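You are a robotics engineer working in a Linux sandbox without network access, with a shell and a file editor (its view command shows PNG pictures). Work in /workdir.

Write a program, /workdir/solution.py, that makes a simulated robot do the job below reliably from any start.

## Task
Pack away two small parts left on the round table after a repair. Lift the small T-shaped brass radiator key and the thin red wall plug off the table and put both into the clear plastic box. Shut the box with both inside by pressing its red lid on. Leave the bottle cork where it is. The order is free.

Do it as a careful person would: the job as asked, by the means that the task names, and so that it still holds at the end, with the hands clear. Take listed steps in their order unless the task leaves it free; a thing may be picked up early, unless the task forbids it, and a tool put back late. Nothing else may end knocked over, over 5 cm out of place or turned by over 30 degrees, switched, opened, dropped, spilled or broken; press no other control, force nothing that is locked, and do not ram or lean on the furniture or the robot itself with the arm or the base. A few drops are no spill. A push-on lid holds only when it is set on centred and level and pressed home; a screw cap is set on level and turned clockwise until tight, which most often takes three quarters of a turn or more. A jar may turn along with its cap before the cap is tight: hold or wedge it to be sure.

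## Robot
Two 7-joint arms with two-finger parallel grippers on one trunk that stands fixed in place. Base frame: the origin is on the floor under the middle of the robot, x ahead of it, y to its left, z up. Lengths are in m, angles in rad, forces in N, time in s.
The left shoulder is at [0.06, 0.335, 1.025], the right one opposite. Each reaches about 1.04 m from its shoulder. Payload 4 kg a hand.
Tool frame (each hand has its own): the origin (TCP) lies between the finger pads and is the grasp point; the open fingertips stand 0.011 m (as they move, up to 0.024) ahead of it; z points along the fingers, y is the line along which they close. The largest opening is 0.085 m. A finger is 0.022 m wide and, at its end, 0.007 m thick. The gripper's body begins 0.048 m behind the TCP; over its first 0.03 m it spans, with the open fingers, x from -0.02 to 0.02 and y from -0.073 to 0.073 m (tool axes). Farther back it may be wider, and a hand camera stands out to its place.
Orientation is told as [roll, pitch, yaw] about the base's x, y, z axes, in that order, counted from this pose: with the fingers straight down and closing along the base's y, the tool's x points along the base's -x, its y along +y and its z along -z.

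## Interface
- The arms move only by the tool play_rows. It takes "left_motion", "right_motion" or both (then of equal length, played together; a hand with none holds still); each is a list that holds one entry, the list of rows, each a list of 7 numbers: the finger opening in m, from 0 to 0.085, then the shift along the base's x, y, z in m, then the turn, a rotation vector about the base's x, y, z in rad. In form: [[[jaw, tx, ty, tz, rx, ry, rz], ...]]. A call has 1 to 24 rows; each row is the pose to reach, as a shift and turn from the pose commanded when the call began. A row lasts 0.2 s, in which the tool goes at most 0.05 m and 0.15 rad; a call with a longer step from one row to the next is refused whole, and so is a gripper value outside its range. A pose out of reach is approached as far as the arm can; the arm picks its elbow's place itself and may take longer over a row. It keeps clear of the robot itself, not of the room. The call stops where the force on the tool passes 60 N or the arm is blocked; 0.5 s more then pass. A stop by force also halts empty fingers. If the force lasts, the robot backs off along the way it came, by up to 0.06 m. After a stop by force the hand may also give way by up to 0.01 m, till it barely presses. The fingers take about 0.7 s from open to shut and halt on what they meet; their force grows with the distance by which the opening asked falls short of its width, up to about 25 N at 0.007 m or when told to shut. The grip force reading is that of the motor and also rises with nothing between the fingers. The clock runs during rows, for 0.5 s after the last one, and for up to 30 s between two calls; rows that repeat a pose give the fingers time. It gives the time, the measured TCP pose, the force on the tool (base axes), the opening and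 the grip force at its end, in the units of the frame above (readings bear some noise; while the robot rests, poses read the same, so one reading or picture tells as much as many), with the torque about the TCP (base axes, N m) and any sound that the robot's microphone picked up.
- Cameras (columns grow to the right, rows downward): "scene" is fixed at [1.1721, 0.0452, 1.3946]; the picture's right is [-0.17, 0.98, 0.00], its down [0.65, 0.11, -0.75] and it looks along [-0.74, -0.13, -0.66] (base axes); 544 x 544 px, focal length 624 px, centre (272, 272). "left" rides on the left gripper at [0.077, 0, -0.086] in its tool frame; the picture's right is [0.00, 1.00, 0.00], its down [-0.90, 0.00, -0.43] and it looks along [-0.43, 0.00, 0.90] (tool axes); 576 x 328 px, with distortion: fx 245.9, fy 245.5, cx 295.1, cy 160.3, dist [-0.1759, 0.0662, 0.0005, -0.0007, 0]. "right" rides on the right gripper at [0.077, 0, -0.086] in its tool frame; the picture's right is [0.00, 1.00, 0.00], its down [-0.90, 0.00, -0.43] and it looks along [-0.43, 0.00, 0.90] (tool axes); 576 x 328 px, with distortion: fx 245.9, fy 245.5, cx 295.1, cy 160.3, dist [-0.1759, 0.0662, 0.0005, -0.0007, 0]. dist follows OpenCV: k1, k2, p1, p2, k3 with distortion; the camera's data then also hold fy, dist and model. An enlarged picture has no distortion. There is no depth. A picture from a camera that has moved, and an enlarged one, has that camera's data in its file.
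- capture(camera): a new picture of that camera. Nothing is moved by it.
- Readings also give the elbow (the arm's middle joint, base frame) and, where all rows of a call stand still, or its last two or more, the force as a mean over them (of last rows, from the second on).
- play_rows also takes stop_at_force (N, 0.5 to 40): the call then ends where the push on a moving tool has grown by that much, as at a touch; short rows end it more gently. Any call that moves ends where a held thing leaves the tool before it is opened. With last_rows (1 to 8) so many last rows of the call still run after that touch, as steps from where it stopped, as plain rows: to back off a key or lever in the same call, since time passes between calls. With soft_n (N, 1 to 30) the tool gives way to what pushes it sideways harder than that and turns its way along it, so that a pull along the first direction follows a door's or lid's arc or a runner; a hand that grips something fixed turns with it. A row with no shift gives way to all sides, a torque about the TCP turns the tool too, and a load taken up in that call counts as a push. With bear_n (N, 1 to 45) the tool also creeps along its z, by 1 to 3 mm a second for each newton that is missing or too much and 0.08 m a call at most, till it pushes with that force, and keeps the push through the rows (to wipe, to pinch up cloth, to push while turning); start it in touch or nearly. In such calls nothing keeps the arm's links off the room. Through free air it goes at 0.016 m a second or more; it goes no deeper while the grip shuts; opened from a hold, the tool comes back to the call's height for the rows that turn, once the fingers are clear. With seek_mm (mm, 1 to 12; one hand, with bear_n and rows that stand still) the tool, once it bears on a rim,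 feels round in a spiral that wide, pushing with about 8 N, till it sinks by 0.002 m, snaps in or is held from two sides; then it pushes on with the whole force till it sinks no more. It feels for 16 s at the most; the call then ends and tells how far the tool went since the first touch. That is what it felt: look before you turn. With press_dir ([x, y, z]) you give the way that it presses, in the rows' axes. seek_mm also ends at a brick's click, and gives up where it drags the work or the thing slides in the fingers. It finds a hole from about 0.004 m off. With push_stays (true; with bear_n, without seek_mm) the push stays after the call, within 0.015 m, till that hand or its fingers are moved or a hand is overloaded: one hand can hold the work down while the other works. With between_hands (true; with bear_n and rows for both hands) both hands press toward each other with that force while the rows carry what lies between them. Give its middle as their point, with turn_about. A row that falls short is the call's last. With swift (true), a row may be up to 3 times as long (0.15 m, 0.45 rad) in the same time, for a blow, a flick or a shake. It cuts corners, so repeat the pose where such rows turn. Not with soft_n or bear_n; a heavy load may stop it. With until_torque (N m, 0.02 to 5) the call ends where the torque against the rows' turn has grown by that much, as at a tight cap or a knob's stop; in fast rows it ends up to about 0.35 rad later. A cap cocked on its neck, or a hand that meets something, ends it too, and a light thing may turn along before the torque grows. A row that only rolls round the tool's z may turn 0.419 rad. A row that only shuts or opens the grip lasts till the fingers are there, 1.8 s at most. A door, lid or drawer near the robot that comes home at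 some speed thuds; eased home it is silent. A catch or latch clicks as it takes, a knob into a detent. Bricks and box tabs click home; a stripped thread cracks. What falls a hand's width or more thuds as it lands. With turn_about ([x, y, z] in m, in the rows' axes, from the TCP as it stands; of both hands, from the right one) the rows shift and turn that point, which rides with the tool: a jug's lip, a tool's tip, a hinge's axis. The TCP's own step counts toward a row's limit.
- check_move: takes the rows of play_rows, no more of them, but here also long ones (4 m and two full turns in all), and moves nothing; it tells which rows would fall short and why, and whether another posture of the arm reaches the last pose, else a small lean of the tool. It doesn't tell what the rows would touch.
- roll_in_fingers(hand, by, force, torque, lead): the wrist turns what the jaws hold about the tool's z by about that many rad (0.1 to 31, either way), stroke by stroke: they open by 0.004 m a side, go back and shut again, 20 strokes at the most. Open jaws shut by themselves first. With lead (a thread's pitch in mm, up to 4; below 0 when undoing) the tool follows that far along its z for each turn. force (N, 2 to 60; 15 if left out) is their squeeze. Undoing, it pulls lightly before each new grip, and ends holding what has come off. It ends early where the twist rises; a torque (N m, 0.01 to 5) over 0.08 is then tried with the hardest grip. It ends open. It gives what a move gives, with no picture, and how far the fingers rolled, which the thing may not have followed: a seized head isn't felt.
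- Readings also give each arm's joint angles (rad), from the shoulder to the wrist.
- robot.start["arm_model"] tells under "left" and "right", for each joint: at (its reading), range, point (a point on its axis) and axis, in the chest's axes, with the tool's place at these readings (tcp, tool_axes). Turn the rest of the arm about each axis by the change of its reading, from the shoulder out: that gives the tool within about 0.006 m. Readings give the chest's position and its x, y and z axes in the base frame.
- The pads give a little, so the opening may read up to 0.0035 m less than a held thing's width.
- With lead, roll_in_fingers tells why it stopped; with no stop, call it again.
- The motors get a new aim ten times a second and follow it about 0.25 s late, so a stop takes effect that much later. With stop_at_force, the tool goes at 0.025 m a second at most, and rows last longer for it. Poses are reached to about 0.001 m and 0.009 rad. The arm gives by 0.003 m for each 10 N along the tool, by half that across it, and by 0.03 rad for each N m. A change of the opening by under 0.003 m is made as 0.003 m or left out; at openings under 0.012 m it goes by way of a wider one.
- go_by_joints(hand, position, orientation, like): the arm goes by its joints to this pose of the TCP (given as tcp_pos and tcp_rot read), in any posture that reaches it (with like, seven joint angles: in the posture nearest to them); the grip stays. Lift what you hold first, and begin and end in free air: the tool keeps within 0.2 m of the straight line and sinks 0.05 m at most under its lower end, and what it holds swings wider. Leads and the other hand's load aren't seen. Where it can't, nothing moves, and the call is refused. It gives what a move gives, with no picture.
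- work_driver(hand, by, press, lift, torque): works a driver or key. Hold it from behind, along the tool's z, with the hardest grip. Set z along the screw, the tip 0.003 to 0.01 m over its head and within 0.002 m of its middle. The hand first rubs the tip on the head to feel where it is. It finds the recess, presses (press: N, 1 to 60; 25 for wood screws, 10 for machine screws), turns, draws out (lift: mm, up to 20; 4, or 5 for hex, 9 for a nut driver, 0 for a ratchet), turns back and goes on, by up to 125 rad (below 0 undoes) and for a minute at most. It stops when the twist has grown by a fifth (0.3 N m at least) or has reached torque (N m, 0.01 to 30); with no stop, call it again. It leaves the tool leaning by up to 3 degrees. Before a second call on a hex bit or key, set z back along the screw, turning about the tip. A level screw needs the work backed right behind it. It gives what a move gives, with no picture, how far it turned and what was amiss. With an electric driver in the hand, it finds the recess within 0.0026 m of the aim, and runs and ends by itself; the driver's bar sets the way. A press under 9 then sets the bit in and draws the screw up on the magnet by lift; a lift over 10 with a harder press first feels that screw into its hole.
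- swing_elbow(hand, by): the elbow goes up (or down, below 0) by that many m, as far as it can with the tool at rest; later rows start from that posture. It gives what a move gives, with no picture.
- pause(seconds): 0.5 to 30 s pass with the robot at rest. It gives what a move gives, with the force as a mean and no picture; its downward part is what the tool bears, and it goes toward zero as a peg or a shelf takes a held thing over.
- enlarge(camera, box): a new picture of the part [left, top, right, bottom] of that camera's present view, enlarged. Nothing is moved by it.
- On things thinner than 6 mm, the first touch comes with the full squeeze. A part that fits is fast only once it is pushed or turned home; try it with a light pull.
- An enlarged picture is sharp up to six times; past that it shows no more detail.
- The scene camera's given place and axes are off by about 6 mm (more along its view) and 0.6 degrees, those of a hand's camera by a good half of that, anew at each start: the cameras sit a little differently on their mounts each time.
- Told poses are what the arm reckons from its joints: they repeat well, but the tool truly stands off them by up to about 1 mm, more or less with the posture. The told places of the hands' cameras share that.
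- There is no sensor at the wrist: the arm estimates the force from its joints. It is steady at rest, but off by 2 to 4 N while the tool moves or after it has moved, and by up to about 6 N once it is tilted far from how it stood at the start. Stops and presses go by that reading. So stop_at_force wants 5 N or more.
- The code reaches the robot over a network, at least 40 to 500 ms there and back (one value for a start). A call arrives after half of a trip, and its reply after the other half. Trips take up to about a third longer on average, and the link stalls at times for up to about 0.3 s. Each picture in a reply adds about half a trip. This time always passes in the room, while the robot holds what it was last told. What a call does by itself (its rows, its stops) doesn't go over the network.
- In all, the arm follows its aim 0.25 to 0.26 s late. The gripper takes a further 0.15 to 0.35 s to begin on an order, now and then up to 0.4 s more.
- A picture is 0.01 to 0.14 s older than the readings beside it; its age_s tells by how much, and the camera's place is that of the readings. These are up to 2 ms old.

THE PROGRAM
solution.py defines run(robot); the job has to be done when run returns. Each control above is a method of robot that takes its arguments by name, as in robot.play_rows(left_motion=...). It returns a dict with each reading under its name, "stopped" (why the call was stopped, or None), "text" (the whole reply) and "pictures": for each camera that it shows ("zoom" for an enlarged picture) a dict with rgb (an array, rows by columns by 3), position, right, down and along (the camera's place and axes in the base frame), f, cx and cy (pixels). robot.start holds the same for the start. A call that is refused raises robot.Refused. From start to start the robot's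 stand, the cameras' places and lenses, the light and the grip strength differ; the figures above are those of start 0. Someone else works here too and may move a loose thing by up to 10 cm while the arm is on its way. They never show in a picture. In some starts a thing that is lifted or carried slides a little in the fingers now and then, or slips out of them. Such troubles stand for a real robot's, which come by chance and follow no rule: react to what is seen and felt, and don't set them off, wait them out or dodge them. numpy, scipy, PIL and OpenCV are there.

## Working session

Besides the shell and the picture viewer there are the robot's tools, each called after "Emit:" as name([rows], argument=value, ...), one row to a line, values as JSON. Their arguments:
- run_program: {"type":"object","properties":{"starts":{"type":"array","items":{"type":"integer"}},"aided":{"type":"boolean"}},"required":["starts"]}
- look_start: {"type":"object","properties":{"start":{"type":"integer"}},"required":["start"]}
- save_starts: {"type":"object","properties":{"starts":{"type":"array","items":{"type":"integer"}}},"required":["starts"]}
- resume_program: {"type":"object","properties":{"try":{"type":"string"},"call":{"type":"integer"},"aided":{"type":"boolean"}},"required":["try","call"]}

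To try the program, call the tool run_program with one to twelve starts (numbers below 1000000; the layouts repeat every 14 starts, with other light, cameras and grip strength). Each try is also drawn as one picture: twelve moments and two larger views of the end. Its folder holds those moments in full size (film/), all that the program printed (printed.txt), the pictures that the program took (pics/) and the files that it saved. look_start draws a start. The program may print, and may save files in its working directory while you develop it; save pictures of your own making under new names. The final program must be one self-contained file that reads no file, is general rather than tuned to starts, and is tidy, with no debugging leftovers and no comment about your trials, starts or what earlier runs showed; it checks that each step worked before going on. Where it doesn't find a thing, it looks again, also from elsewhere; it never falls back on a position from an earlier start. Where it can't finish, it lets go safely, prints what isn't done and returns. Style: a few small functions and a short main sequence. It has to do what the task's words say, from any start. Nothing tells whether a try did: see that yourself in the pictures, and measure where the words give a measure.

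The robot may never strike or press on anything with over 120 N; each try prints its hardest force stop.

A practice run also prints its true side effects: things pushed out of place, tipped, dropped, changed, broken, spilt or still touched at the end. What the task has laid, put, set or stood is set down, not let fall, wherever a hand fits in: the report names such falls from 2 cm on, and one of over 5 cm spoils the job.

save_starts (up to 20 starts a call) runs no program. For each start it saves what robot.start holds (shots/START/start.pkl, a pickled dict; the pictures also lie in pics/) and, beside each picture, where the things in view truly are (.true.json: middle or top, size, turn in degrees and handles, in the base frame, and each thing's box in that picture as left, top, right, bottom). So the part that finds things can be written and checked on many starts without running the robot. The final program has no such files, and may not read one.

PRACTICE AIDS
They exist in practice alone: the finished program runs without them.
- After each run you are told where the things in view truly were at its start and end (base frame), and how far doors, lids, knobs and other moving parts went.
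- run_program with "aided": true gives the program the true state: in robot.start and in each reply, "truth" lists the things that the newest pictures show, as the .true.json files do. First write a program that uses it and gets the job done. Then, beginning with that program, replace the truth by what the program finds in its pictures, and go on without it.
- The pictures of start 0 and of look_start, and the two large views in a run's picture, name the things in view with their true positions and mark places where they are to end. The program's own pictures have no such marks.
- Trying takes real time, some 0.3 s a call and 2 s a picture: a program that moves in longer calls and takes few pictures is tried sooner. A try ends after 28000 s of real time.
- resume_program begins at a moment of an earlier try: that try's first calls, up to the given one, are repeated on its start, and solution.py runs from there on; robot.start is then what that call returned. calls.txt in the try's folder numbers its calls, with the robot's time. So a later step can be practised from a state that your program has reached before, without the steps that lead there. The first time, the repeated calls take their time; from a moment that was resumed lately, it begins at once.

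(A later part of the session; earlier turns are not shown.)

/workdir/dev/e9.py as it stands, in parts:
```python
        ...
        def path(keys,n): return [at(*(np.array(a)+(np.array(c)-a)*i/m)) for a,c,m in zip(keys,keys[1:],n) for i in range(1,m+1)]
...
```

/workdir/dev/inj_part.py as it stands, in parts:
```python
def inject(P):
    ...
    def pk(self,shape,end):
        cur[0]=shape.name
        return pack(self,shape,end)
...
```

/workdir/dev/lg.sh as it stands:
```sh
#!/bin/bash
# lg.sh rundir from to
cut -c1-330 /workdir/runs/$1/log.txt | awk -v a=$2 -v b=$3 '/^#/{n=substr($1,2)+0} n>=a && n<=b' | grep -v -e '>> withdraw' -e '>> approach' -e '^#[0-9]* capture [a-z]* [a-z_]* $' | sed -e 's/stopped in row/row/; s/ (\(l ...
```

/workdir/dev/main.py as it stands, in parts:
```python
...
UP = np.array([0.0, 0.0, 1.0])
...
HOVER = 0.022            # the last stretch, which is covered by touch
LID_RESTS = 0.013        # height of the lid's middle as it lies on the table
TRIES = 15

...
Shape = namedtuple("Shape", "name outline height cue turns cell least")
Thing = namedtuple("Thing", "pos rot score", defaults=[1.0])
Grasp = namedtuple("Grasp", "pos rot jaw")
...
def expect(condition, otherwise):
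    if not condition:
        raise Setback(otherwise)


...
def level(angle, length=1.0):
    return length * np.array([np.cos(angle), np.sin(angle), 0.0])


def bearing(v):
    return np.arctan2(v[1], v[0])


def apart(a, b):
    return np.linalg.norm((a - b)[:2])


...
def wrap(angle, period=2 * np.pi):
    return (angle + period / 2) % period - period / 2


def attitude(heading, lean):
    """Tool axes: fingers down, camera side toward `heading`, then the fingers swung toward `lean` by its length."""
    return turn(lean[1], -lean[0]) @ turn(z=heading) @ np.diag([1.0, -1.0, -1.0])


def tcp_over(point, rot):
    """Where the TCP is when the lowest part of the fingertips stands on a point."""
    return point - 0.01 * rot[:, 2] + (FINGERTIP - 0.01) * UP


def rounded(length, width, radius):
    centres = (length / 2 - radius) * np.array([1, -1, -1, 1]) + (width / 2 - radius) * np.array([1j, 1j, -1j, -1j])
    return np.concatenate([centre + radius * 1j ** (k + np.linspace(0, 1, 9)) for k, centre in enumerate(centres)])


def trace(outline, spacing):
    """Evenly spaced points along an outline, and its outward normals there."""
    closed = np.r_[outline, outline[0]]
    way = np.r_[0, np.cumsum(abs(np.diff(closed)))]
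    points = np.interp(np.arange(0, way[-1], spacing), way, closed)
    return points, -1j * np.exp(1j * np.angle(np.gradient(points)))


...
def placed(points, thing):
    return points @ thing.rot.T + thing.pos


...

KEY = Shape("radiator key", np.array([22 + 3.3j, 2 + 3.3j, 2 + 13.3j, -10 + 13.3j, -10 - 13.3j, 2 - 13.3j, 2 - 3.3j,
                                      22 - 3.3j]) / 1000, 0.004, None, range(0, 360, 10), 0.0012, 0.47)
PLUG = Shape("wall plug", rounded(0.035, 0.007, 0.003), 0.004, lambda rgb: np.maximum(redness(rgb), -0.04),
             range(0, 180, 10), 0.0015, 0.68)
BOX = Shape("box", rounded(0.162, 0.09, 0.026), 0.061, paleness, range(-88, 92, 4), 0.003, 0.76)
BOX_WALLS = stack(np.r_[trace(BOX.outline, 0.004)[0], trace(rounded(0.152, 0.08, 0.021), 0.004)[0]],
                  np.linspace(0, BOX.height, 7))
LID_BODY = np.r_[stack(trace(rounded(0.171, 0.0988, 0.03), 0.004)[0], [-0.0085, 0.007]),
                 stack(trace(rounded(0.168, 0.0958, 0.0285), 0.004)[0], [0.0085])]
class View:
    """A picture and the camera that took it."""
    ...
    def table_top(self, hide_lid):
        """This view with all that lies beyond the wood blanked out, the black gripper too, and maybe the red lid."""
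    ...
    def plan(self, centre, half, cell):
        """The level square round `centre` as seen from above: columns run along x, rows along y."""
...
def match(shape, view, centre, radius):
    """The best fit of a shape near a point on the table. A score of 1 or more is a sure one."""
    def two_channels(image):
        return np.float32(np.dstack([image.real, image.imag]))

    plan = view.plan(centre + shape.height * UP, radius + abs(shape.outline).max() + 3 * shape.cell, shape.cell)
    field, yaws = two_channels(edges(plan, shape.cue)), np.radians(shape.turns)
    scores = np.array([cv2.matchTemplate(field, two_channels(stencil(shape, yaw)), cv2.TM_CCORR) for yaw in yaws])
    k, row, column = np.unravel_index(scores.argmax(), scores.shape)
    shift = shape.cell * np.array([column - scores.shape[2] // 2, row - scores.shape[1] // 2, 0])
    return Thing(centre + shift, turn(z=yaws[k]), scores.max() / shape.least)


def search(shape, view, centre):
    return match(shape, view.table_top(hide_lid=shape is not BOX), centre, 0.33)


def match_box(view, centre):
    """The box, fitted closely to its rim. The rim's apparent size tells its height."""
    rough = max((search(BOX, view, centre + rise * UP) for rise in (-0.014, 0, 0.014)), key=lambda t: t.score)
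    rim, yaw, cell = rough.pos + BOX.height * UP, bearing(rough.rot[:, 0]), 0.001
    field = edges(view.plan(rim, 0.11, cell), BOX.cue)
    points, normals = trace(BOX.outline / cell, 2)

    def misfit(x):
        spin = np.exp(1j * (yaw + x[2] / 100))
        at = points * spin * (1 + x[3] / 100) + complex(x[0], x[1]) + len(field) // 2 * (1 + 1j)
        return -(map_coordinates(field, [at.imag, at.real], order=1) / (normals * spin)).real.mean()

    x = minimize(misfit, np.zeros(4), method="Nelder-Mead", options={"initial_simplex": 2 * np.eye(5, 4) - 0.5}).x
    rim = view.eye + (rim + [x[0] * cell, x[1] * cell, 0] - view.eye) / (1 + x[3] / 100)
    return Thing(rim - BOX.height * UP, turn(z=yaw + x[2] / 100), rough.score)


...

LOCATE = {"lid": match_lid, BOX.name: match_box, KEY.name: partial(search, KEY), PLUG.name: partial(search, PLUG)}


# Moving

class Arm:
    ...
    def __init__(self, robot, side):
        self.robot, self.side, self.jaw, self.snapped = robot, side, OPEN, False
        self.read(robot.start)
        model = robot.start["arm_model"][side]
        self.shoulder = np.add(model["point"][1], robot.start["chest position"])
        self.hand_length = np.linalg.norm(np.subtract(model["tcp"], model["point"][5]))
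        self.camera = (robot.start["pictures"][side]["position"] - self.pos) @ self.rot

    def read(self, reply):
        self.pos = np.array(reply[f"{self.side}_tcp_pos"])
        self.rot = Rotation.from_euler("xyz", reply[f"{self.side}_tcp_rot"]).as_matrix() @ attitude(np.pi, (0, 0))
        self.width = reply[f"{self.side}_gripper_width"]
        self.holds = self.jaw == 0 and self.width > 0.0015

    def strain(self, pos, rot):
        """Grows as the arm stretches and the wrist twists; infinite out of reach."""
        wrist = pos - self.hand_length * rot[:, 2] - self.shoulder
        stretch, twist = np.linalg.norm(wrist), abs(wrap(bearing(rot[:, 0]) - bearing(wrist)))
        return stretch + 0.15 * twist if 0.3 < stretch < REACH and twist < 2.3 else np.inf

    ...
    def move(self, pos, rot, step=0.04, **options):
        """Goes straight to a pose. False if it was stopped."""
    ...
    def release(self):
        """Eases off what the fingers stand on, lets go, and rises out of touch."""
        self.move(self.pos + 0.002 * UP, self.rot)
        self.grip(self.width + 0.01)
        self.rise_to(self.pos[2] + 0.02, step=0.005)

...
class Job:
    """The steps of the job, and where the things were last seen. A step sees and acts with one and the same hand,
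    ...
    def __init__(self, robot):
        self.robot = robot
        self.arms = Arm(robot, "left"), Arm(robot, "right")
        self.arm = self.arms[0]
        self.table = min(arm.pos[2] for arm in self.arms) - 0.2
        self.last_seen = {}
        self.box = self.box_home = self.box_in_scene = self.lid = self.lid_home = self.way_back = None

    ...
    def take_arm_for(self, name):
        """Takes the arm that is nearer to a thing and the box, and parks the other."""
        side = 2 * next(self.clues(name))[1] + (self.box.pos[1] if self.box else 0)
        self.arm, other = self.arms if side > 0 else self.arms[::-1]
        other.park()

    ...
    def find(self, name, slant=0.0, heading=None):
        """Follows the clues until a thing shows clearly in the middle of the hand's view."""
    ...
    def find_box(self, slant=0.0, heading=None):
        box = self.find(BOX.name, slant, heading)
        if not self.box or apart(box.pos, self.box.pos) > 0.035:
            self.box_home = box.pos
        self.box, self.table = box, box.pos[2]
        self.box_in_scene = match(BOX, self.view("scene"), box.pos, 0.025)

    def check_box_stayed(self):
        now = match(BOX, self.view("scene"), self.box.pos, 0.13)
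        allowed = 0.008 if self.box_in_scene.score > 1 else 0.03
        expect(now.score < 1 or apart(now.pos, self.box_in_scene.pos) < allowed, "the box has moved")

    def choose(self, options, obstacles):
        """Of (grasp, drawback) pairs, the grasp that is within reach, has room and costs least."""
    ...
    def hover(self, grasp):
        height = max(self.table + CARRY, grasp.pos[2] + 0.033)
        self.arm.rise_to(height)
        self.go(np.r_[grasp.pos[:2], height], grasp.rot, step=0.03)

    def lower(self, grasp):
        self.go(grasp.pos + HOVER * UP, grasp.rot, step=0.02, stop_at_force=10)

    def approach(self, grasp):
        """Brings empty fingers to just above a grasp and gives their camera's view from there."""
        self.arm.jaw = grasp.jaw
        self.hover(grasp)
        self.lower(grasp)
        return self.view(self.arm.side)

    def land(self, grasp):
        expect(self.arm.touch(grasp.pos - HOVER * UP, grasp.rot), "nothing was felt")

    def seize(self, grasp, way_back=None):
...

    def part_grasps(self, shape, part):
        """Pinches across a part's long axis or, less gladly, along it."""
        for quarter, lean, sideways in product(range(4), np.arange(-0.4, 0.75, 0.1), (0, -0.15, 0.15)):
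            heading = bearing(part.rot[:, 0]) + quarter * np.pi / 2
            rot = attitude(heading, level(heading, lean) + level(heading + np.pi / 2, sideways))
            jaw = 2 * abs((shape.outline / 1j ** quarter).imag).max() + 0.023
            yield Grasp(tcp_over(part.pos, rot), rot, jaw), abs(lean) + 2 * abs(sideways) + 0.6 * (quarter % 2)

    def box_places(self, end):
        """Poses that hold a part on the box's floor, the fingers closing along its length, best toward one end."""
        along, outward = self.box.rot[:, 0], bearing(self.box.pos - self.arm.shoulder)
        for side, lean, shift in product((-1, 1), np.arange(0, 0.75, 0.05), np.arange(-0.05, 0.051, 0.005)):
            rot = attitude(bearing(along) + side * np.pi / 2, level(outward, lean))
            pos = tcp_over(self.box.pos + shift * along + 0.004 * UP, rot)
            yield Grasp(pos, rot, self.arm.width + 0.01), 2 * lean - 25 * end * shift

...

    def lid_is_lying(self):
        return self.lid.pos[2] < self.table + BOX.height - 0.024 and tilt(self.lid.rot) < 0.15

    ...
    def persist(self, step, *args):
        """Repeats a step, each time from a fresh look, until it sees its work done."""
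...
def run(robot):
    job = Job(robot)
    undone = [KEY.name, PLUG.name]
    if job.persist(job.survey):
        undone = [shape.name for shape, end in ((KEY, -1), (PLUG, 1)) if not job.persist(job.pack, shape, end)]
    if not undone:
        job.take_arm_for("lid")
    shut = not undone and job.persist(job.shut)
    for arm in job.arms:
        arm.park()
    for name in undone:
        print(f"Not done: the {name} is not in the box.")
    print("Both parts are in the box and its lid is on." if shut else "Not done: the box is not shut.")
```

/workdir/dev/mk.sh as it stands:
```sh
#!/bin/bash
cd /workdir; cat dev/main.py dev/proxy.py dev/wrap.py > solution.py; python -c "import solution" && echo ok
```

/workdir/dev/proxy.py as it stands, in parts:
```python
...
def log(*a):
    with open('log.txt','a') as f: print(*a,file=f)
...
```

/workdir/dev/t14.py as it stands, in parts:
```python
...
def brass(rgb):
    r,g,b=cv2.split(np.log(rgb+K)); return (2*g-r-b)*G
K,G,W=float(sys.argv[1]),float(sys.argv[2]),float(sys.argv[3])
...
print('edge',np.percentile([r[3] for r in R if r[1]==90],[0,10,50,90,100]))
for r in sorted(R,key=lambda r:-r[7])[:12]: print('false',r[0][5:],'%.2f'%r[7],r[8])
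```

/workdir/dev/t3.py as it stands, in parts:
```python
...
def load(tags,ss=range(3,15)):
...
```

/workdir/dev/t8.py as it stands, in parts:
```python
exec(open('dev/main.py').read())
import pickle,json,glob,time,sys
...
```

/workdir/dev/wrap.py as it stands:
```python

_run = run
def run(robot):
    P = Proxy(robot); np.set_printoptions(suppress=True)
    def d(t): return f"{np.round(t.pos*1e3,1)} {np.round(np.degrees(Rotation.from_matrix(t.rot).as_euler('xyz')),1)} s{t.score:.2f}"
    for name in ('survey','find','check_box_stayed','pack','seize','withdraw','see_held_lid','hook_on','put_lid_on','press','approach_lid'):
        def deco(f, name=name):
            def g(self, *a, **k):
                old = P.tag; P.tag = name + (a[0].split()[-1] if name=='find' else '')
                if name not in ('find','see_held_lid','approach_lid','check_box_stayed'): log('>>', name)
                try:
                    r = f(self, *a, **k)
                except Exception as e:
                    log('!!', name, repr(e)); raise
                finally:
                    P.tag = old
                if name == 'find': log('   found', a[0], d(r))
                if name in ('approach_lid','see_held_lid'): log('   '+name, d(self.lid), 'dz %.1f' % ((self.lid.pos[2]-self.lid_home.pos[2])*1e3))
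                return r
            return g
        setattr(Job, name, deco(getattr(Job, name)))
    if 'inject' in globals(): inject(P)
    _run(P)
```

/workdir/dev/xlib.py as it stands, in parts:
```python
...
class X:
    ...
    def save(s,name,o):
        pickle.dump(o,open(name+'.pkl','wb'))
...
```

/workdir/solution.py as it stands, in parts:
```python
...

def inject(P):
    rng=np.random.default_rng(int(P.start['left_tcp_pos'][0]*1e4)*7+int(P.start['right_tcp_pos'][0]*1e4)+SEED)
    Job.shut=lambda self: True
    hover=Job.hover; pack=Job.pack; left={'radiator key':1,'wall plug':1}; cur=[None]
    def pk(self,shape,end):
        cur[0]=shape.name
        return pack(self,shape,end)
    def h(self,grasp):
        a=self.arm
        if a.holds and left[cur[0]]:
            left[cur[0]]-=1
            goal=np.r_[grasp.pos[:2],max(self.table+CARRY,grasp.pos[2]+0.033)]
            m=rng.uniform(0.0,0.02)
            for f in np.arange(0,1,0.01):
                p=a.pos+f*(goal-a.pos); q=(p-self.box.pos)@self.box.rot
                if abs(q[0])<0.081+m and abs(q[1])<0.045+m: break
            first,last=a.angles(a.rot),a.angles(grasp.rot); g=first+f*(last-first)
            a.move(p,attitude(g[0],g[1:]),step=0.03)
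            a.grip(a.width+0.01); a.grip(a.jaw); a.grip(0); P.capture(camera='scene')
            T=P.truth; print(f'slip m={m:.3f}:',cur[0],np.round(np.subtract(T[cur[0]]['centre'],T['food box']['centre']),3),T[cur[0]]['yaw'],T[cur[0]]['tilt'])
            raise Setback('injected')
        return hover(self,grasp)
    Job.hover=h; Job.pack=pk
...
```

```bash
cd /workdir; python3 - <<'EOF'
s=open('dev/t14.py').read()
s=s.replace("r,g,b=cv2.split(np.log(rgb+K)); return (2*g-r-b)*G","r,g,b=cv2.split(np.log(rgb+K)); q=2*g-r-b; return np.maximum(q,np.nanmedian(q) if np.isfinite(q).any() else 0)*G")
s=s.replace('[:12]: print','[:7]: print')
open('dev/t14.py','w').write(s)
EOF
for a in "25 0.6 0.009" "40 0.7 0.009" "40 1.2 0.009" "60 0.8 0.009" "40 0.7 0.011"; do echo "== $a"; python3 dev/t14.py $a v | awk '/slant/{if($3<26) printf "%s ", $5; next} {print}'; done
```

```text
== 25 0.6 0.009
0.64 0.67 0.60 0.71 0.64 0.66 0.62 0.56 0.71 0.73 0.71 0.74 0.47 0.45 0.81 0.65 0.80 flat [0.001 0.565 0.68  0.74  0.775]
edge [0.    0.    0.472 0.713 0.81 ]
false 020_start11/p055_left_findkey.pkl 0.42 [1.03  0.102 0.75 ]
false 020_start2/p059_left_findkey.pkl 0.37 [0.712 0.204 0.75 ]
false 020_start11/p059_left_findkey.pkl 0.36 [ 1.263 -0.059  0.75 ]
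false 020_start11/p061_left_findkey.pkl 0.34 [0.868 0.527 0.75 ]
false 020_start11/p049_left_findkey.pkl 0.32 [0.425 0.045 0.75 ]
false 020_start11/p078_left_findkey.pkl 0.31 [ 0.432 -0.021  0.75 ]
false 020_start8/p049_left_findkey.pkl 0.31 [ 0.428 -0.031  0.75 ]
== 40 0.7 0.009
0.54 0.65 0.58 0.59 0.53 0.62 0.56 0.47 0.71 0.70 0.66 0.75 0.51 0.50 0.79 0.52 0.77 flat [0.    0.567 0.658 0.74  0.772]
edge [0.    0.    0.413 0.687 0.791]
false 020_start11/p049_left_findkey.pkl 0.36 [0.425 0.045 0.75 ]
false 020_start11/p055_left_findkey.pkl 0.36 [ 1.239 -0.135  0.75 ]
false 020_start11/p059_left_findkey.pkl 0.35 [ 1.263 -0.059  0.75 ]
false 020_start11/p078_left_findkey.pkl 0.34 [ 0.429 -0.004  0.75 ]
false 020_start2/p059_left_findkey.pkl 0.34 [0.712 0.204 0.75 ]
false 020_start11/p061_left_findkey.pkl 0.34 [0.876 0.527 0.75 ]
false 020_start8/p029_left_findkey.pkl 0.32 [0.419 0.045 0.75 ]
== 40 1.2 0.009
0.63 0.76 0.69 0.69 0.63 0.72 0.68 0.61 0.83 0.83 0.79 0.85 0.64 0.63 0.89 0.63 0.87 flat [0.001 0.653 0.76  0.819 0.846]
edge [0.    0.    0.537 0.815 0.887]
false 020_start11/p055_left_findkey.pkl 0.51 [ 1.239 -0.135  0.75 ]
false 020_start11/p049_left_findkey.pkl 0.50 [0.425 0.045 0.75 ]
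false 020_start11/p059_left_findkey.pkl 0.49 [ 1.263 -0.059  0.75 ]
false 020_start11/p078_left_findkey.pkl 0.48 [ 0.429 -0.004  0.75 ]
false 020_start11/p061_left_findkey.pkl 0.47 [0.876 0.527 0.75 ]
false 020_start8/p049_left_findkey.pkl 0.46 [0.419 0.043 0.75 ]
false 019_start6/p055_right_findbox.pkl 0.46 [0.691 0.255 0.75 ]
== 60 0.8 0.009
0.45 0.61 0.56 0.50 0.46 0.58 0.50 0.39 0.66 0.64 0.59 0.75 0.53 0.53 0.75 0.47 0.74 flat [0.    0.554 0.629 0.74  0.766]
edge [0.    0.    0.282 0.632 0.749]
false 020_start11/p049_left_findkey.pkl 0.37 [0.425 0.045 0.75 ]
false 020_start11/p078_left_findkey.pkl 0.36 [ 0.429 -0.003  0.75 ]
false 020_start8/p029_left_findkey.pkl 0.34 [0.419 0.045 0.75 ]
false 020_start8/p049_left_findkey.pkl 0.33 [0.419 0.043 0.75 ]
false 020_start11/p059_left_findkey.pkl 0.33 [ 1.263 -0.059  0.75 ]
false 020_start11/p061_left_findkey.pkl 0.33 [0.874 0.527 0.75 ]
false 020_start11/p055_left_findkey.pkl 0.33 [ 1.239 -0.135  0.75 ]
== 40 0.7 0.011
0.41 0.60 0.56 0.47 0.41 0.58 0.42 0.34 0.64 0.62 0.56 0.70 0.53 0.54 0.69 0.49 0.68 flat [0.    0.572 0.687 0.781 0.807]
edge [0.    0.    0.333 0.616 0.699]
false 020_start11/p078_left_findkey.pkl 0.36 [ 0.432 -0.021  0.75 ]
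false 020_start11/p055_left_findkey.pkl 0.35 [ 1.239 -0.135  0.75 ]
false 020_start11/p059_left_findkey.pkl 0.33 [ 1.261 -0.059  0.75 ]
false 015_start5/p029_left_findkey.pkl 0.33 [ 0.426 -0.009  0.75 ]
false 020_start11/p049_left_findkey.pkl 0.32 [0.426 0.045 0.75 ]
false 020_start11/p041_left_findkey.pkl 0.32 [ 0.453 -0.14   0.75 ]
false 020_start11/p061_left_findkey.pkl 0.32 [0.876 0.527 0.75 ]
```

```bash
cd /workdir; python3 - <<'EOF'
s=open('dev/main.py').read()
def rep(a,b):
    global s
    assert s.count(a)==1,a
    s=s.replace(a,b)
rep('''Thing = namedtuple("Thing", "pos rot score", defaults=[1.0])''','''Thing = namedtuple("Thing", "pos rot score shape", defaults=[1.0, None])''')
rep('''LID_RESTS = 0.013 ''','''ELBOW_ROOM = 0.05        # that a part needs beside the box to be picked up
LID_RESTS = 0.013 ''')
rep('''KEY = Shape(''','''def brassiness(rgb):
    """How much more yellow a spot is than the wood."""
    r, g, b = cv2.split(np.log(rgb + 25))
    yellow = 1.2 * g - 0.6 * (r + b)
    return np.maximum(yellow, np.nanmedian(np.r_[yellow.ravel(), 0]))


KEY = Shape(''')
rep('''PLUG = Shape(''','''KEY_ON_EDGE = Shape(KEY.name, rounded(0.033, 0.009, 0.003), 0.012, brassiness, range(0, 180, 10), 0.0015, 0.5)
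PLUG = Shape(''')
rep('''scores.max() / shape.least)''','''scores.max() / shape.least, shape)''')
rep('''def match_box(''','''def match_key(view, centre):
    flat = search(KEY, view, centre)
    return flat if flat.score > 1 else max(flat, search(KEY_ON_EDGE, view, centre), key=lambda t: t.score)


def match_box(''')
rep('KEY.name: partial(search, KEY), ','KEY.name: match_key, ')
rep('''# Moving
''','''def clearance(part, box):
    """How far a part lies outside the box's rim, and in which direction."""
    points, normals = trace(BOX.outline * np.exp(1j * bearing(box.rot[:, 0])), 0.002)
    gaps = ((complex(*(part.pos - box.pos)[:2]) - points) / normals).real
    return gaps.max(), level(np.angle(normals[gaps.argmax()]))


# Moving
''')
rep('''        self.last_seen = {}
''','''        self.last_seen, self.box_was_slid = {}, False
''')
rep('''        if not self.box or apart(box.pos, self.box.pos) > 0.035:''','''        if not self.box or (apart(box.pos, self.box.pos) > 0.035 and not self.box_was_slid):''')
a=s.index('    def part_grasps('); b=s.index('    def lid_is_lying')
s=s[:a]+'''    def part_grasps(self, part):
        """Pinches across a part's long axis or, less gladly, along it."""
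        for quarter, lean, sideways in product(range(4), np.arange(-0.4, 0.75, 0.1), (0, -0.15, 0.15)):
            heading = bearing(part.rot[:, 0]) + quarter * np.pi / 2
            rot = attitude(heading, level(heading, lean) + level(heading + np.pi / 2, sideways))
            jaw = 2 * abs((part.shape.outline / 1j ** quarter).imag).max() + 0.023
            yield Grasp(tcp_over(part.pos, rot), rot, jaw), abs(lean) + 2 * abs(sideways) + 0.6 * (quarter % 2)

    def box_places(self, end, jaw):
        """Poses with the fingertips on the box's floor, closing along its length, best toward one end or neither."""
        along, outward = self.box.rot[:, 0], bearing(self.box.pos - self.arm.shoulder)
        for side, lean, shift in product((-1, 1), np.arange(0, 0.75, 0.05), np.arange(-0.05, 0.051, 0.005)):
            rot = attitude(bearing(along) + side * np.pi / 2, level(outward, lean))
            pos = tcp_over(self.box.pos + shift * along + 0.004 * UP, rot)
            yield Grasp(pos, rot, jaw), 2 * lean + 25 * abs(shift - 0.05 * end)

    def slide_box(self, shift):
        """Slides the box over the table with the fingertips on its floor."""
        options = [(place, drawback + self.arm.strain(place.pos + shift + 0.09 * UP, place.rot))
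                   for place, drawback in self.box_places(0, 0.015)]
        place = self.choose(options, placed(BOX_WALLS, self.box))
        self.approach(place)
        self.land(place)
        self.box_was_slid = True
        self.arm.move(self.arm.pos + shift * [1, 1, 0], self.arm.rot, step=0.005, bear_n=6, press_dir=[0, 0, -1])

    def pick_up_part(self, part):
        grasp = self.choose(self.part_grasps(part), np.r_[placed(BOX_WALLS, self.box), placed(LID_BODY, self.lid)])
        close = match(part.shape, self.approach(grasp), part.pos, 0.012)
        expect(close.score > 1, f"the {part.shape.name} is no longer under the fingers")
        self.seize(grasp._replace(pos=grasp.pos + close.pos - part.pos))

    def lay_in_box(self, end):
        place = self.choose(self.box_places(end, self.arm.width + 0.01), placed(BOX_WALLS, self.box))
        self.hover(place)
        self.check_box_stayed()
        self.lower(place)
        self.land(place)
        expect(self.arm.holds, "it has slipped out of the fingers")
        self.arm.release()

    def pack(self, name, end):
        """One go at a part. True once it is seen to lie in the box."""
        self.take_arm_for(name)
        self.find_box()
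        part = self.find(name)
        gap, direction = clearance(part, self.box)
        if gap < -0.009:
            return True
        if gap < ELBOW_ROOM:
            self.slide_box((gap - ELBOW_ROOM - 0.02) * direction)
        else:
            self.pick_up_part(part)
            self.lay_in_box(end)
            self.last_seen[name] = self.box.pos
        return False

    def return_box(self):
        """One go at sliding the box back. True once it is seen near where it stood."""
        if self.box_was_slid:
            self.find_box()
        if apart(self.box.pos, self.box_home) < 0.025:
            return True
        self.slide_box(self.box_home - self.box.pos)
        return False

'''+s[b:]
rep('''        undone = [shape.name for shape, end in ((KEY, -1), (PLUG, 1)) if not job.persist(job.pack, shape, end)]
    if not undone:
        job.take_arm_for("lid")
''','''        undone = [name for name, end in zip(undone, (-1, 1)) if not job.persist(job.pack, name, end)]
        job.persist(job.return_box)
    if not undone:
        job.take_arm_for("lid")
''')
open('dev/main.py','w').write(s)
s=open('dev/inj_part.py').read()
s=s.replace("cur[0]=shape.name","cur[0]=shape")
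open('dev/inj_part.py','w').write(s)
s=open('dev/wrap.py').read()
s=s.replace("'press','approach_lid')","'press','approach_lid','slide_box')").replace("log('   found', a[0], d(r))","log('   found', a[0], d(r), 'EDGE' if r.shape is KEY_ON_EDGE else '')")
s=s.replace("    if 'inject'","""    sb=Job.slide_box
    def sb2(self,shift):
        print('slide',np.round(shift[:2],3)); sb(self,shift)
    if 'inject' in globals(): Job.slide_box=sb2
    if 'inject'""")
open('dev/wrap.py','w').write(s)
EOF
cat dev/t8.py | head -30; cat dev/main.py dev/proxy.py dev/inj_part.py dev/wrap.py | sed 's/^TRIES = 15/TRIES = 8/' > solution.py; python3 -c "import solution"
```

```text
exec(open('dev/main.py').read())
import pickle,json,glob,time,sys
np.set_printoptions(precision=0,suppress=True,linewidth=200)
for s in sorted(int(f.split('/')[1]) for f in glob.glob('shots/*/start.pkl')):
    o=pickle.load(open(f'shots/{s}/start.pkl','rb')); v=View(o['pictures']['scene'])
    b=np.array([[0.75,-0.002],[0.70,0.048],[0.75,0.098]][s%14%3])
    t0=time.time(); l=match_lid(v,np.array([0.62,0,0.87]))
    out=f"{s} lid {(l.pos-np.r_[b+[.019,-.218],.763])*1e3} {l.score:.2f} {time.time()-t0:.1f}s"
    for n,off in (('box',(0,0)),('radiator key',(-.11,.17)),('wall plug',(-.2,-.05))):
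        t0=time.time(); t=LOCATE[n](v,np.array([0.62,0,0.75])); out+=f" | {(t.pos-np.r_[b+off,.75])*1e3} {t.score:.2f} {time.time()-t0:.1f}s"
    print(out)
```

Emit:
run_program(starts=[0,1,2,3,8,10,11,7], aided=true)

```text
start 0: the program ran to its end; ended at 189 s after 122 calls; force stops 0; side effects: none; picture: runs/021_start0/film.png
truly, at the start (base frame, m): radiator key middle [0.64, 0.168, 0.754], turned 0.0 degrees; food box middle [0.75, -0.002, 0.78], turned 0.0 degrees; wall plug middle [0.55, -0.052, 0.753], turned 0.0 degrees
truly, at the end (base frame, m): radiator key middle [0.784, 0.003, 0.758], turned 90.0 degrees; food box middle [0.753, -0.009, 0.78], turned 0.0 degrees; wall plug middle [0.721, -0.013, 0.757], turned -100.0 degrees; lid middle [0.769, -0.22, 0.763], turned 0.0 degrees
slip m=0.016: radiator key [-0.028  0.082 -0.026] 86.0 0
Trying again: injected.
slide [ 0.   -0.04]
Trying again: the radiator key is no longer under the fingers.
slip m=0.002: wall plug [-0.032 -0.005 -0.023] -100.0 180
Trying again: injected.
slide [-0.003  0.038]
Both parts are in the box and its lid is on.

start 1: the program ran to its end; ended at 254 s after 145 calls; force stops 0; side effects: none; picture: runs/021_start1/film.png
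truly, at the start (base frame, m): radiator key middle [0.59, 0.218, 0.754], turned 0.0 degrees; food box middle [0.7, 0.048, 0.78], turned 0.0 degrees; wall plug middle [0.5, -0.002, 0.753], turned 0.0 degrees
truly, at the end (base frame, m): radiator key middle [0.726, 0.035, 0.759], turned -94.0 degrees; food box middle [0.722, 0.041, 0.78], turned -1.0 degrees; wall plug middle [0.761, 0.036, 0.757], turned 85.0 degrees; cork middle [0.75, 0.248, 0.764], turned 0.0 degrees; lid middle [0.719, -0.17, 0.763], turned 0.0 degrees
Trying again: the radiator key is no longer under the fingers.
slip m=0.016: radiator key [-0.11   0.032 -0.025] -17.0 167
Trying again: injected.
slide [ 0.031 -0.009]
slip m=0.003: wall plug [-0.15  -0.071 -0.026] 105.0 90
Trying again: injected.
slide [-0.027  0.008]
Both parts are in the box and its lid is on.

start 2: the program ran to its end; ended at 202 s after 132 calls; force stops 0; side effects: none; picture: runs/021_start2/film.png
truly, at the start (base frame, m): radiator key middle [0.64, 0.268, 0.754], turned 0.0 degrees; food box middle [0.75, 0.098, 0.78], turned 0.0 degrees; wall plug middle [0.55, 0.048, 0.753], turned 0.0 degrees
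truly, at the end (base frame, m): radiator key middle [0.763, 0.094, 0.758], turned -89.0 degrees; food box middle [0.748, 0.077, 0.78], turned 1.0 degrees; wall plug middle [0.789, 0.077, 0.757], turned -103.0 degrees; cork middle [0.8, 0.298, 0.764], turned 0.0 degrees
slip m=0.008: radiator key [ 0.01   0.062 -0.026] 22.0 180
Trying again: injected.
slide [-0.    -0.055]
slip m=0.009: wall plug [-0.164 -0.009 -0.026] -13.0 180
Trying again: injected.
slide [-0.004  0.052]
Both parts are in the box and its lid is on.

start 3: the program ran to its end; ended at 241 s after 146 calls; force stops 0; side effects: none; picture: runs/021_start3/film.png
truly, at the start (base frame, m): radiator key middle [0.64, 0.168, 0.754], turned 0.0 degrees; food box middle [0.75, -0.002, 0.78], turned 0.0 degrees; wall plug middle [0.55, -0.052, 0.753], turned 0.0 degrees; lid middle [0.769, -0.22, 0.763], turned 0.0 degrees
truly, at the end (base frame, m): radiator key middle [0.782, -0.029, 0.759], turned -104.0 degrees; food box middle [0.765, -0.016, 0.78], turned -2.0 degrees; wall plug middle [0.821, -0.02, 0.757], turned 88.0 degrees; lid middle [0.769, -0.22, 0.763], turned 0.0 degrees
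slip m=0.019: radiator key [-0.064  0.088 -0.026] 59.0 180
Trying again: injected.
slide [ 0.006 -0.029]
slip m=0.012: wall plug [-0.126 -0.007 -0.026] 28.0 180
Trying again: injected.
slide [0.025 0.   ]
slide [-0.026  0.028]
Both parts are in the box and its lid is on.

start 8: the program ran to its end; ended at 256 s after 161 calls; force stops 0; side effects: none; picture: runs/021_start8/film.png
truly, at the start (base frame, m): radiator key middle [0.64, 0.268, 0.754], turned 0.0 degrees; food box middle [0.75, 0.098, 0.78], turned 0.0 degrees; wall plug middle [0.55, 0.048, 0.753], turned 0.0 degrees
truly, at the end (base frame, m): radiator key middle [0.769, 0.091, 0.758], turned -90.0 degrees; food box middle [0.749, 0.078, 0.78], turned -1.0 degrees; wall plug middle [0.805, 0.079, 0.757], turned 85.0 degrees; cork middle [0.8, 0.298, 0.764], turned 0.0 degrees
slip m=0.002: radiator key [ 0.019  0.058 -0.025] 25.0 167
Trying again: injected.
slide [-0.    -0.059]
Trying again: it has slipped out of the fingers.
Trying again: the radiator key is no longer under the fingers.
slip m=0.009: wall plug [-0.139 -0.043 -0.026] 178.0 0
Trying again: injected.
slide [-0.006  0.055]
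Both parts are in the box and its lid is on.

start 10: the program ran to its end; ended at 214 s after 133 calls; force stops 0; side effects: none; picture: runs/021_start10/film.png
truly, at the start (base frame, m): radiator key middle [0.59, 0.218, 0.754], turned 0.0 degrees; food box middle [0.7, 0.048, 0.78], turned 0.0 degrees; wall plug middle [0.5, -0.002, 0.753], turned 0.0 degrees; cork middle [0.75, 0.248, 0.764], turned 0.0 degrees; lid middle [0.719, -0.17, 0.763], turned 0.0 degrees
truly, at the end (base frame, m): radiator key middle [0.73, 0.053, 0.759], turned -82.0 degrees; food box middle [0.722, 0.052, 0.78], turned 1.0 degrees; wall plug middle [0.767, 0.051, 0.757], turned -87.0 degrees; lid middle [0.719, -0.17, 0.763], turned 0.0 degrees; cork middle [0.75, 0.248, 0.764], turned 0.0 degrees
slip m=0.005: radiator key [-0.075  0.089 -0.026] -48.0 180
Trying again: injected.
slip m=0.015: wall plug [-0.094 -0.025 -0.026] -44.0 0
Trying again: injected.
slide [0.056 0.009]
slide [-0.047 -0.01 ]
Both parts are in the box and its lid is on.

start 11: the program ran to its end; ended at 243 s after 162 calls; force stops 0; side effects: none; picture: runs/021_start11/film.png
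truly, at the start (base frame, m): radiator key middle [0.64, 0.268, 0.754], turned 0.0 degrees; food box middle [0.75, 0.098, 0.78], turned 0.0 degrees; wall plug middle [0.55, 0.048, 0.753], turned 0.0 degrees; cork middle [0.8, 0.298, 0.764], turned 0.0 degrees
truly, at the end (base frame, m): radiator key middle [0.811, 0.108, 0.758], turned 102.0 degrees; food box middle [0.761, 0.097, 0.78], turned 2.0 degrees; wall plug middle [0.797, 0.087, 0.757], turned 97.0 degrees; cork middle [0.8, 0.298, 0.764], turned 0.0 degrees
slip m=0.015: radiator key [-0.017  0.054 -0.026] -106.0 0
Trying again: injected.
slide [ 0.    -0.056]
slip m=0.018: wall plug [-0.098 -0.006 -0.026] -159.0 90
Trying again: injected.
slide [0.052 0.001]
slide [0.026 0.   ]
slide [-0.055  0.058]
Both parts are in the box and its lid is on.

start 7: the program ran to its end; ended at 193 s after 114 calls; force stops 0; side effects: none; picture: runs/021_start7/film.png
truly, at the start (base frame, m): radiator key middle [0.59, 0.218, 0.754], turned 0.0 degrees; food box middle [0.7, 0.048, 0.78], turned 0.0 degrees; wall plug middle [0.5, -0.002, 0.753], turned 0.0 degrees; cork middle [0.75, 0.248, 0.764], turned 0.0 degrees; lid middle [0.719, -0.17, 0.763], turned 0.0 degrees
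truly, at the end (base frame, m): radiator key middle [0.701, 0.049, 0.758], turned 88.0 degrees; food box middle [0.701, 0.032, 0.78], turned 1.0 degrees; wall plug middle [0.67, 0.019, 0.757], turned 100.0 degrees; cork middle [0.75, 0.248, 0.764], turned 0.0 degrees; lid middle [0.719, -0.17, 0.763], turned 0.0 degrees
slip m=0.012: radiator key [-0.044  0.06  -0.026] -154.0 0
Trying again: injected.
slide [ 0.    -0.052]
slip m=0.002: wall plug [-0.031 -0.014 -0.023] 100.0 90
Trying again: injected.
slide [-0.002  0.048]
Both parts are in the box and its lid is on.
```

```bash
cd /workdir; wc -l dev/main.py solution.py; for s in 11 10 1; do echo == $s; grep -A12 '>> slide_box' runs/021_start$s/log.txt | grep -v -e capture | awk '/>> slide_box/{n=0} {n++; if(n>=4 && n<=6) print}' | sed -e 's/stopped in row/row/; s/ (\(left\|right\) hand): TOUCH.*/T/' | cut -c1-260; done
```

```text
  758 dev/main.py
  841 solution.py
 1599 total
== 11
#44 71.0 l [0.7479,0.0964,0.7803] [-0.19,0.068,1.567] F[-1.8,0.3,0.7] w0.0144  ['row 6T
#45 74.0 l [0.7498,0.0424,0.7787] [-0.195,0.064,1.567] F[-2.9,2.2,4.9] w0.0152 box[0.756,0.044,0.78]y1t0 
>> withdraw
#106 157.6 l [0.7771,0.0428,0.7903] [-0.373,0.164,1.562] F[-2.3,0.2,0.0] w0.0152 key[0.778,0.047,0.758]y92t0 ['row 4T
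#107 160.3 l [0.8287,0.0444,0.7901] [-0.368,0.162,1.562] F[-5.0,0.1,6.1] w0.0152 box[0.782,0.044,0.78]y1t0 key[0.829,0.049,0.758]y92t0 
>> withdraw
#118 175.6 l [0.8035,0.045,0.7819] [-0.375,0.157,1.559] F[-1.8,-1.0,1.5] w0.0144 key[0.829,0.05,0.758]y92t0 ['row 6T
#119 177.4 l [0.8285,0.0445,0.7812] [-0.375,0.157,1.559] F[-3.1,0.8,4.8] w0.0148 box[0.807,0.044,0.78]y1t0 key[0.853,0.049,0.758]y92t0 
>> withdraw
#153 228.8 l [0.8245,0.0438,0.7851] [-0.37,0.147,1.562] F[-2.0,-1.9,0.5] w0.0152 key[0.855,0.049,0.758]y92t1 plug[0.846,0.029,0.763]y99t89 ['row 5T
#154 232.5 l [0.7698,0.1002,0.7801] [-0.368,0.147,1.564] F[-0.2,-1.9,7.5] w0.0152 box[0.764,0.095,0.78]y2t0 key[0.814,0.105,0.758]y102t0 plug[0.799,0.085,0.758]y97t90 
>> withdraw
== 10
#91 143.5 l [0.6982,0.0504,0.7857] [-0.187,0.073,1.553] F[-1.2,2.5,1.2] w0.0148 box[0.701,0.048,0.78]y0t0 key[0.701,0.046,0.759]y-89t168 ['row 7T
#92 146.6 l [0.7545,0.0596,0.7858] [-0.188,0.075,1.553] F[-3.3,0.9,6.0] w0.0152 box[0.753,0.056,0.78]y0t0 key[0.757,0.055,0.759]y-89t168 
>> withdraw
#127 201.4 l [0.7495,0.0602,0.7847] [-0.185,0.071,1.567] F[-1.1,2.0,3.9] w0.0156 key[0.758,0.056,0.759]y-88t169 plug[0.796,0.055,0.757]y-88t0 ['row 6T
#128 204.1 l [0.7037,0.0509,0.7817] [-0.189,0.071,1.567] F[0.4,1.6,3.2] w0.0152 box[0.724,0.052,0.78]y1t0 key[0.73,0.051,0.759]y-85t163 plug[0.769,0.051,0.758]y-87t0 
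>> withdraw
== 1
#57 105.0 l [0.6975,0.0482,0.7799] [-0.14,0.061,1.571] F[-1.6,-1.3,2.5] w0.0153  ['row 8T
#58 107.2 l [0.7273,0.0385,0.7796] [-0.138,0.061,1.571] F[-4.7,-0.3,8.1] w0.0156 box[0.729,0.038,0.78]y0t0 
>> withdraw
#139 243.1 l [0.7262,0.0382,0.7856] [-0.139,0.061,1.573] F[-1.4,-3.3,1.3] w0.0153 box[0.73,0.038,0.78]y0t0 key[0.734,0.03,0.759]y-96t171 plug[0.769,0.034,0.757]y85t90 ['row 7T
#140 245.0 l [0.6999,0.0468,0.782] [-0.143,0.061,1.572] F[2.1,-3.5,4.8] w0.0156 box[0.723,0.041,0.78]y0t0 key[0.726,0.034,0.759]y-94t166 plug[0.762,0.036,0.757]y85t90 
>> withdraw
```

```bash
cd /workdir; python3 - <<'EOF'
s=open('dev/main.py').read()
def rep(a,b):
    global s
    assert s.count(a)==1,a
    s=s.replace(a,b)
rep('self.box_places(0, 0.015)','self.box_places(-1, 0.015)')
rep('2 * lean + 25 * abs(shift - 0.05 * end)','2 * lean - 25 * end * shift')
rep('best toward one end or neither.','best toward one end.')
open('dev/main.py','w').write(s)
import pickle
o=pickle.load(open('shots/0/start.pkl','rb'))
m={k:{'point':[list(map(float,p)) for p in o['arm_model'][k]['point']],'tcp':list(map(float,o['arm_model'][k]['tcp']))} for k in ('left','right')}
open('dev/res.py','w').write(f'''

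def inject(P):
    s=dict(P.start); s.setdefault('arm_model',{m!r}); s.setdefault('chest position',[0,0,1.0248])
    s['pictures']={{c:P.capture(camera=c)['pictures'][c] for c in ('left','right')}}; P.start=s
    init=Job.__init__
    def i2(self,robot):
        init(self,robot); self.table=0.8
    Job.__init__=i2
''')
EOF
for s in 2 11; do dev/lg.sh 020_start$s 28 34 's/ F\[[^]]*\]//' | cut -c1-150; done; cat dev/main.py dev/proxy.py dev/res.py dev/wrap.py | sed 's/^TRIES = 15/TRIES = 8/' > solution.py; python3 -c "import solution"
```

```text
#28 50.7 l [0.7151,0.148,0.8598] [-0.049,0.056,2.044] w0.0281 key[0.719,0.142,0.84]y-63t4 
#29 52.1 l [0.7155,0.1483,0.8602] [-0.049,0.057,2.044] w0.0377 key[0.696,0.206,0.761]y161t90 
#30 53.1 l [0.7155,0.1482,0.8603] [-0.049,0.057,2.044] w0.0377  
#31 54.6 l [0.7155,0.1483,0.8603] [-0.049,0.057,2.044] w0.0  
!! pack Setback('injected')
#33 55.5 l [0.7149,0.1485,0.875] [-0.049,0.057,2.044] w0.0  
>> pack
#34 57.9 l [0.705,0.1122,0.9409] [0.002,0.283,2.814] w0.0853  
#28 51.2 l [0.7147,0.1555,0.8576] [-0.068,0.073,2.117] w0.028 key[0.721,0.148,0.839]y-59t6 
#29 53.3 l [0.7146,0.1553,0.8574] [-0.068,0.073,2.117] w0.038 key[0.694,0.167,0.761]y116t90 
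#30 54.3 l [0.7146,0.1555,0.8575] [-0.068,0.073,2.117] w0.038  
#31 56.0 l [0.7147,0.1552,0.8563] [-0.068,0.073,2.117] w0.0  
!! pack Setback('injected')
#33 56.9 l [0.7141,0.1553,0.8718] [-0.068,0.073,2.117] w0.0  
>> pack
#34 59.0 l [0.7043,0.111,0.9381] [0.0,0.293,2.808] w0.0852  
```

Emit:
resume_program(try="runs/020_start2", call=33, aided=true)

```text
start 2: the program ran to its end; ended at 548 s after 292 calls; force stops 0; side effects: none; picture: runs/022_start2/film.png
truly, at the start (base frame, m): radiator key middle [0.64, 0.268, 0.754], turned 0.0 degrees; food box middle [0.75, 0.098, 0.78], turned 0.0 degrees; wall plug middle [0.55, 0.048, 0.753], turned 0.0 degrees
truly, at the end (base frame, m): radiator key middle [0.743, 0.107, 0.765], turned 88.0 degrees; food box middle [0.75, 0.097, 0.78], turned 0.0 degrees; wall plug middle [0.79, 0.096, 0.757], turned -89.0 degrees; cork middle [0.8, 0.298, 0.764], turned 0.0 degrees
Trying again: the radiator key is not to be seen.
Trying again: the radiator key is not to be seen.
Trying again: the radiator key is not to be seen.
Trying again: the radiator key is not to be seen.
Trying again: the radiator key is not to be seen.
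Trying again: the radiator key is not to be seen.
Trying again: the radiator key is not to be seen.
Not done: the radiator key is not in the box.
Not done: the box is not shut.
```

Emit:
resume_program(try="runs/020_start11", call=33, aided=true)

```text
start 11: the program ran to its end; ended at 618 s after 341 calls; force stops 0; side effects: none; picture: runs/023_start11/film.png
truly, at the start (base frame, m): radiator key middle [0.64, 0.268, 0.754], turned 0.0 degrees; food box middle [0.75, 0.098, 0.78], turned 0.0 degrees; wall plug middle [0.55, 0.048, 0.753], turned 0.0 degrees; cork middle [0.8, 0.298, 0.764], turned 0.0 degrees
truly, at the end (base frame, m): radiator key middle [0.752, 0.1, 0.765], turned 91.0 degrees; food box middle [0.754, 0.1, 0.78], turned 0.0 degrees; wall plug middle [0.801, 0.095, 0.757], turned -89.0 degrees; cork middle [0.8, 0.298, 0.764], turned 0.0 degrees
slide [ 0.001 -0.047]
Trying again: the radiator key is not to be seen.
Trying again: the radiator key is not to be seen.
Trying again: the radiator key is not to be seen.
Trying again: the radiator key is not to be seen.
Trying again: the radiator key is not to be seen.
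Trying again: the radiator key is not to be seen.
slide [0.003 0.049]
Not done: the radiator key is not in the box.
Not done: the box is not shut.
```

```bash
cd /workdir; for r in 022_start2 023_start11; do grep -n -e 'found' -e '>> seize' -e '!!' runs/$r/log.txt | head -14 | cut -c1-120; done; ls runs/022_start2/*findkey.pkl | head -8;  ls runs/023_start11/*findkey.pkl | head -10
```

```text
9:   found lid [ 770.2 -119.5  751. ] [ 0.5 -3.7 -0.1] s2.91 
13:   found box [748.9  95.9 735.2] [0. 0. 0.] s1.21 
20:   found box [751.8  97.  747. ] [0.  0.  0.2] s1.30 
25:   found radiator key [699.5 205.5 747. ] [  0.   0. 160.] s1.27 EDGE
29:>> seize
46:   found box [753.   96.  747.1] [ 0.  0. -0.] s1.30 
79:!! find Setback('the radiator key is not to be seen')
80:!! pack Setback('the radiator key is not to be seen')
85:   found box [752.6  96.3 746.4] [ 0.  0. -0.] s1.30 
116:!! find Setback('the radiator key is not to be seen')
117:!! pack Setback('the radiator key is not to be seen')
122:   found box [752.8  96.3 746.6] [0. 0. 0.] s1.30 
153:!! find Setback('the radiator key is not to be seen')
154:!! pack Setback('the radiator key is not to be seen')
9:   found lid [ 770.  -118.7  764.2] [ 0.4 -3.1  0.3] s2.70 
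13:   found box [754.   99.2 750.4] [0.  0.  0.2] s1.18 
20:   found box [750.6  95.6 742.2] [0. 0. 0.] s1.19 
27:   found radiator key [694.7 163.2 742.2] [  0.   0. 120.] s1.11 EDGE
40:   found box [751.4  50.  742.9] [0.  0.  0.2] s1.29 
44:   found radiator key [694.7 164.7 742.9] [  0.   0. 120.] s1.30 EDGE
48:>> seize
65:   found box [752.4  50.7 743. ] [0.  0.  0.3] s1.24 
96:!! find Setback('the radiator key is not to be seen')
97:!! pack Setback('the radiator key is not to be seen')
102:   found box [752.4  50.4 742.9] [0.  0.  0.2] s1.25 
147:!! find Setback('the radiator key is not to be seen')
148:!! pack Setback('the radiator key is not to be seen')
153:   found box [752.4  50.4 742.9] [0. 0. 0.] s1.25 
runs/022_start2/p017_scene_findkey.pkl
runs/022_start2/p019_left_findkey.pkl
runs/022_start2/p039_left_findkey.pkl
runs/022_start2/p040_scene_findkey.pkl
runs/022_start2/p042_left_findkey.pkl
runs/022_start2/p044_left_findkey.pkl
runs/022_start2/p046_left_findkey.pkl
runs/022_start2/p048_left_findkey.pkl
runs/023_start11/p017_scene_findkey.pkl
runs/023_start11/p019_left_findkey.pkl
runs/023_start11/p021_left_findkey.pkl
runs/023_start11/p033_left_findkey.pkl
runs/023_start11/p053_left_findkey.pkl
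runs/023_start11/p054_scene_findkey.pkl
runs/023_start11/p056_left_findkey.pkl
runs/023_start11/p058_left_findkey.pkl
runs/023_start11/p060_left_findkey.pkl
runs/023_start11/p062_left_findkey.pkl
```

```bash
cd /workdir; cat > dev/t13.py <<'EOF'
import sys,glob,pickle,numpy as np
sys.path.insert(0,'dev')
from main import *
from PIL import Image, ImageDraw
def brass(rgb):
    r,g,b=cv2.split(np.log(rgb+25)); return 1.2*g-0.6*(r+b)
ims=[]
for f in sys.argv[1:]:
    o=pickle.load(open(f,'rb')); v=View(o['pic']); T=o['truth']['radiator key']
    c=np.array(T['centre']); pl=v.plan(c,0.09,0.0012)
    q=np.nan_to_num(cv2.GaussianBlur(brass(pl),(0,0),1.0)); m=np.nanmedian(brass(v.table_top(True).rgb))
    a=np.uint8(np.nan_to_num(pl)); b=np.uint8(np.clip(128+(q-m)*700,0,255))
    ims.append(Image.fromarray(np.hstack([a,np.dstack([b]*3)])).resize((640,320)))
    c[2]=0.75; print(f,'%.2f %.2f'%(match(KEY_ON_EDGE,v,c,0.02).score,match(KEY_ON_EDGE,v.table_top(True),c,0.33).score),'%.2f'%match(KEY,v,c,0.02).score)
M=Image.new('RGB',(640*2,320*((len(ims)+1)//2)))
for n,i in enumerate(ims): M.paste(i,(640*(n%2),320*(n//2)))
M.save('/tmp/m1.png')
EOF
python3 dev/t13.py runs/022_start2/p0{39,42,44}_left*.pkl runs/023_start11/p0{53,56,58}_left*.pkl
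```

```text
runs/022_start2/p039_left_findkey.pkl 1.30 0.60 0.77
runs/022_start2/p042_left_findkey.pkl 1.40 0.68 0.81
runs/022_start2/p044_left_findkey.pkl 1.30 0.88 0.72
runs/023_start11/p053_left_findkey.pkl 1.37 0.71 0.78
runs/023_start11/p056_left_findkey.pkl 1.11 0.59 0.68
runs/023_start11/p058_left_findkey.pkl 1.02 0.58 0.71
```

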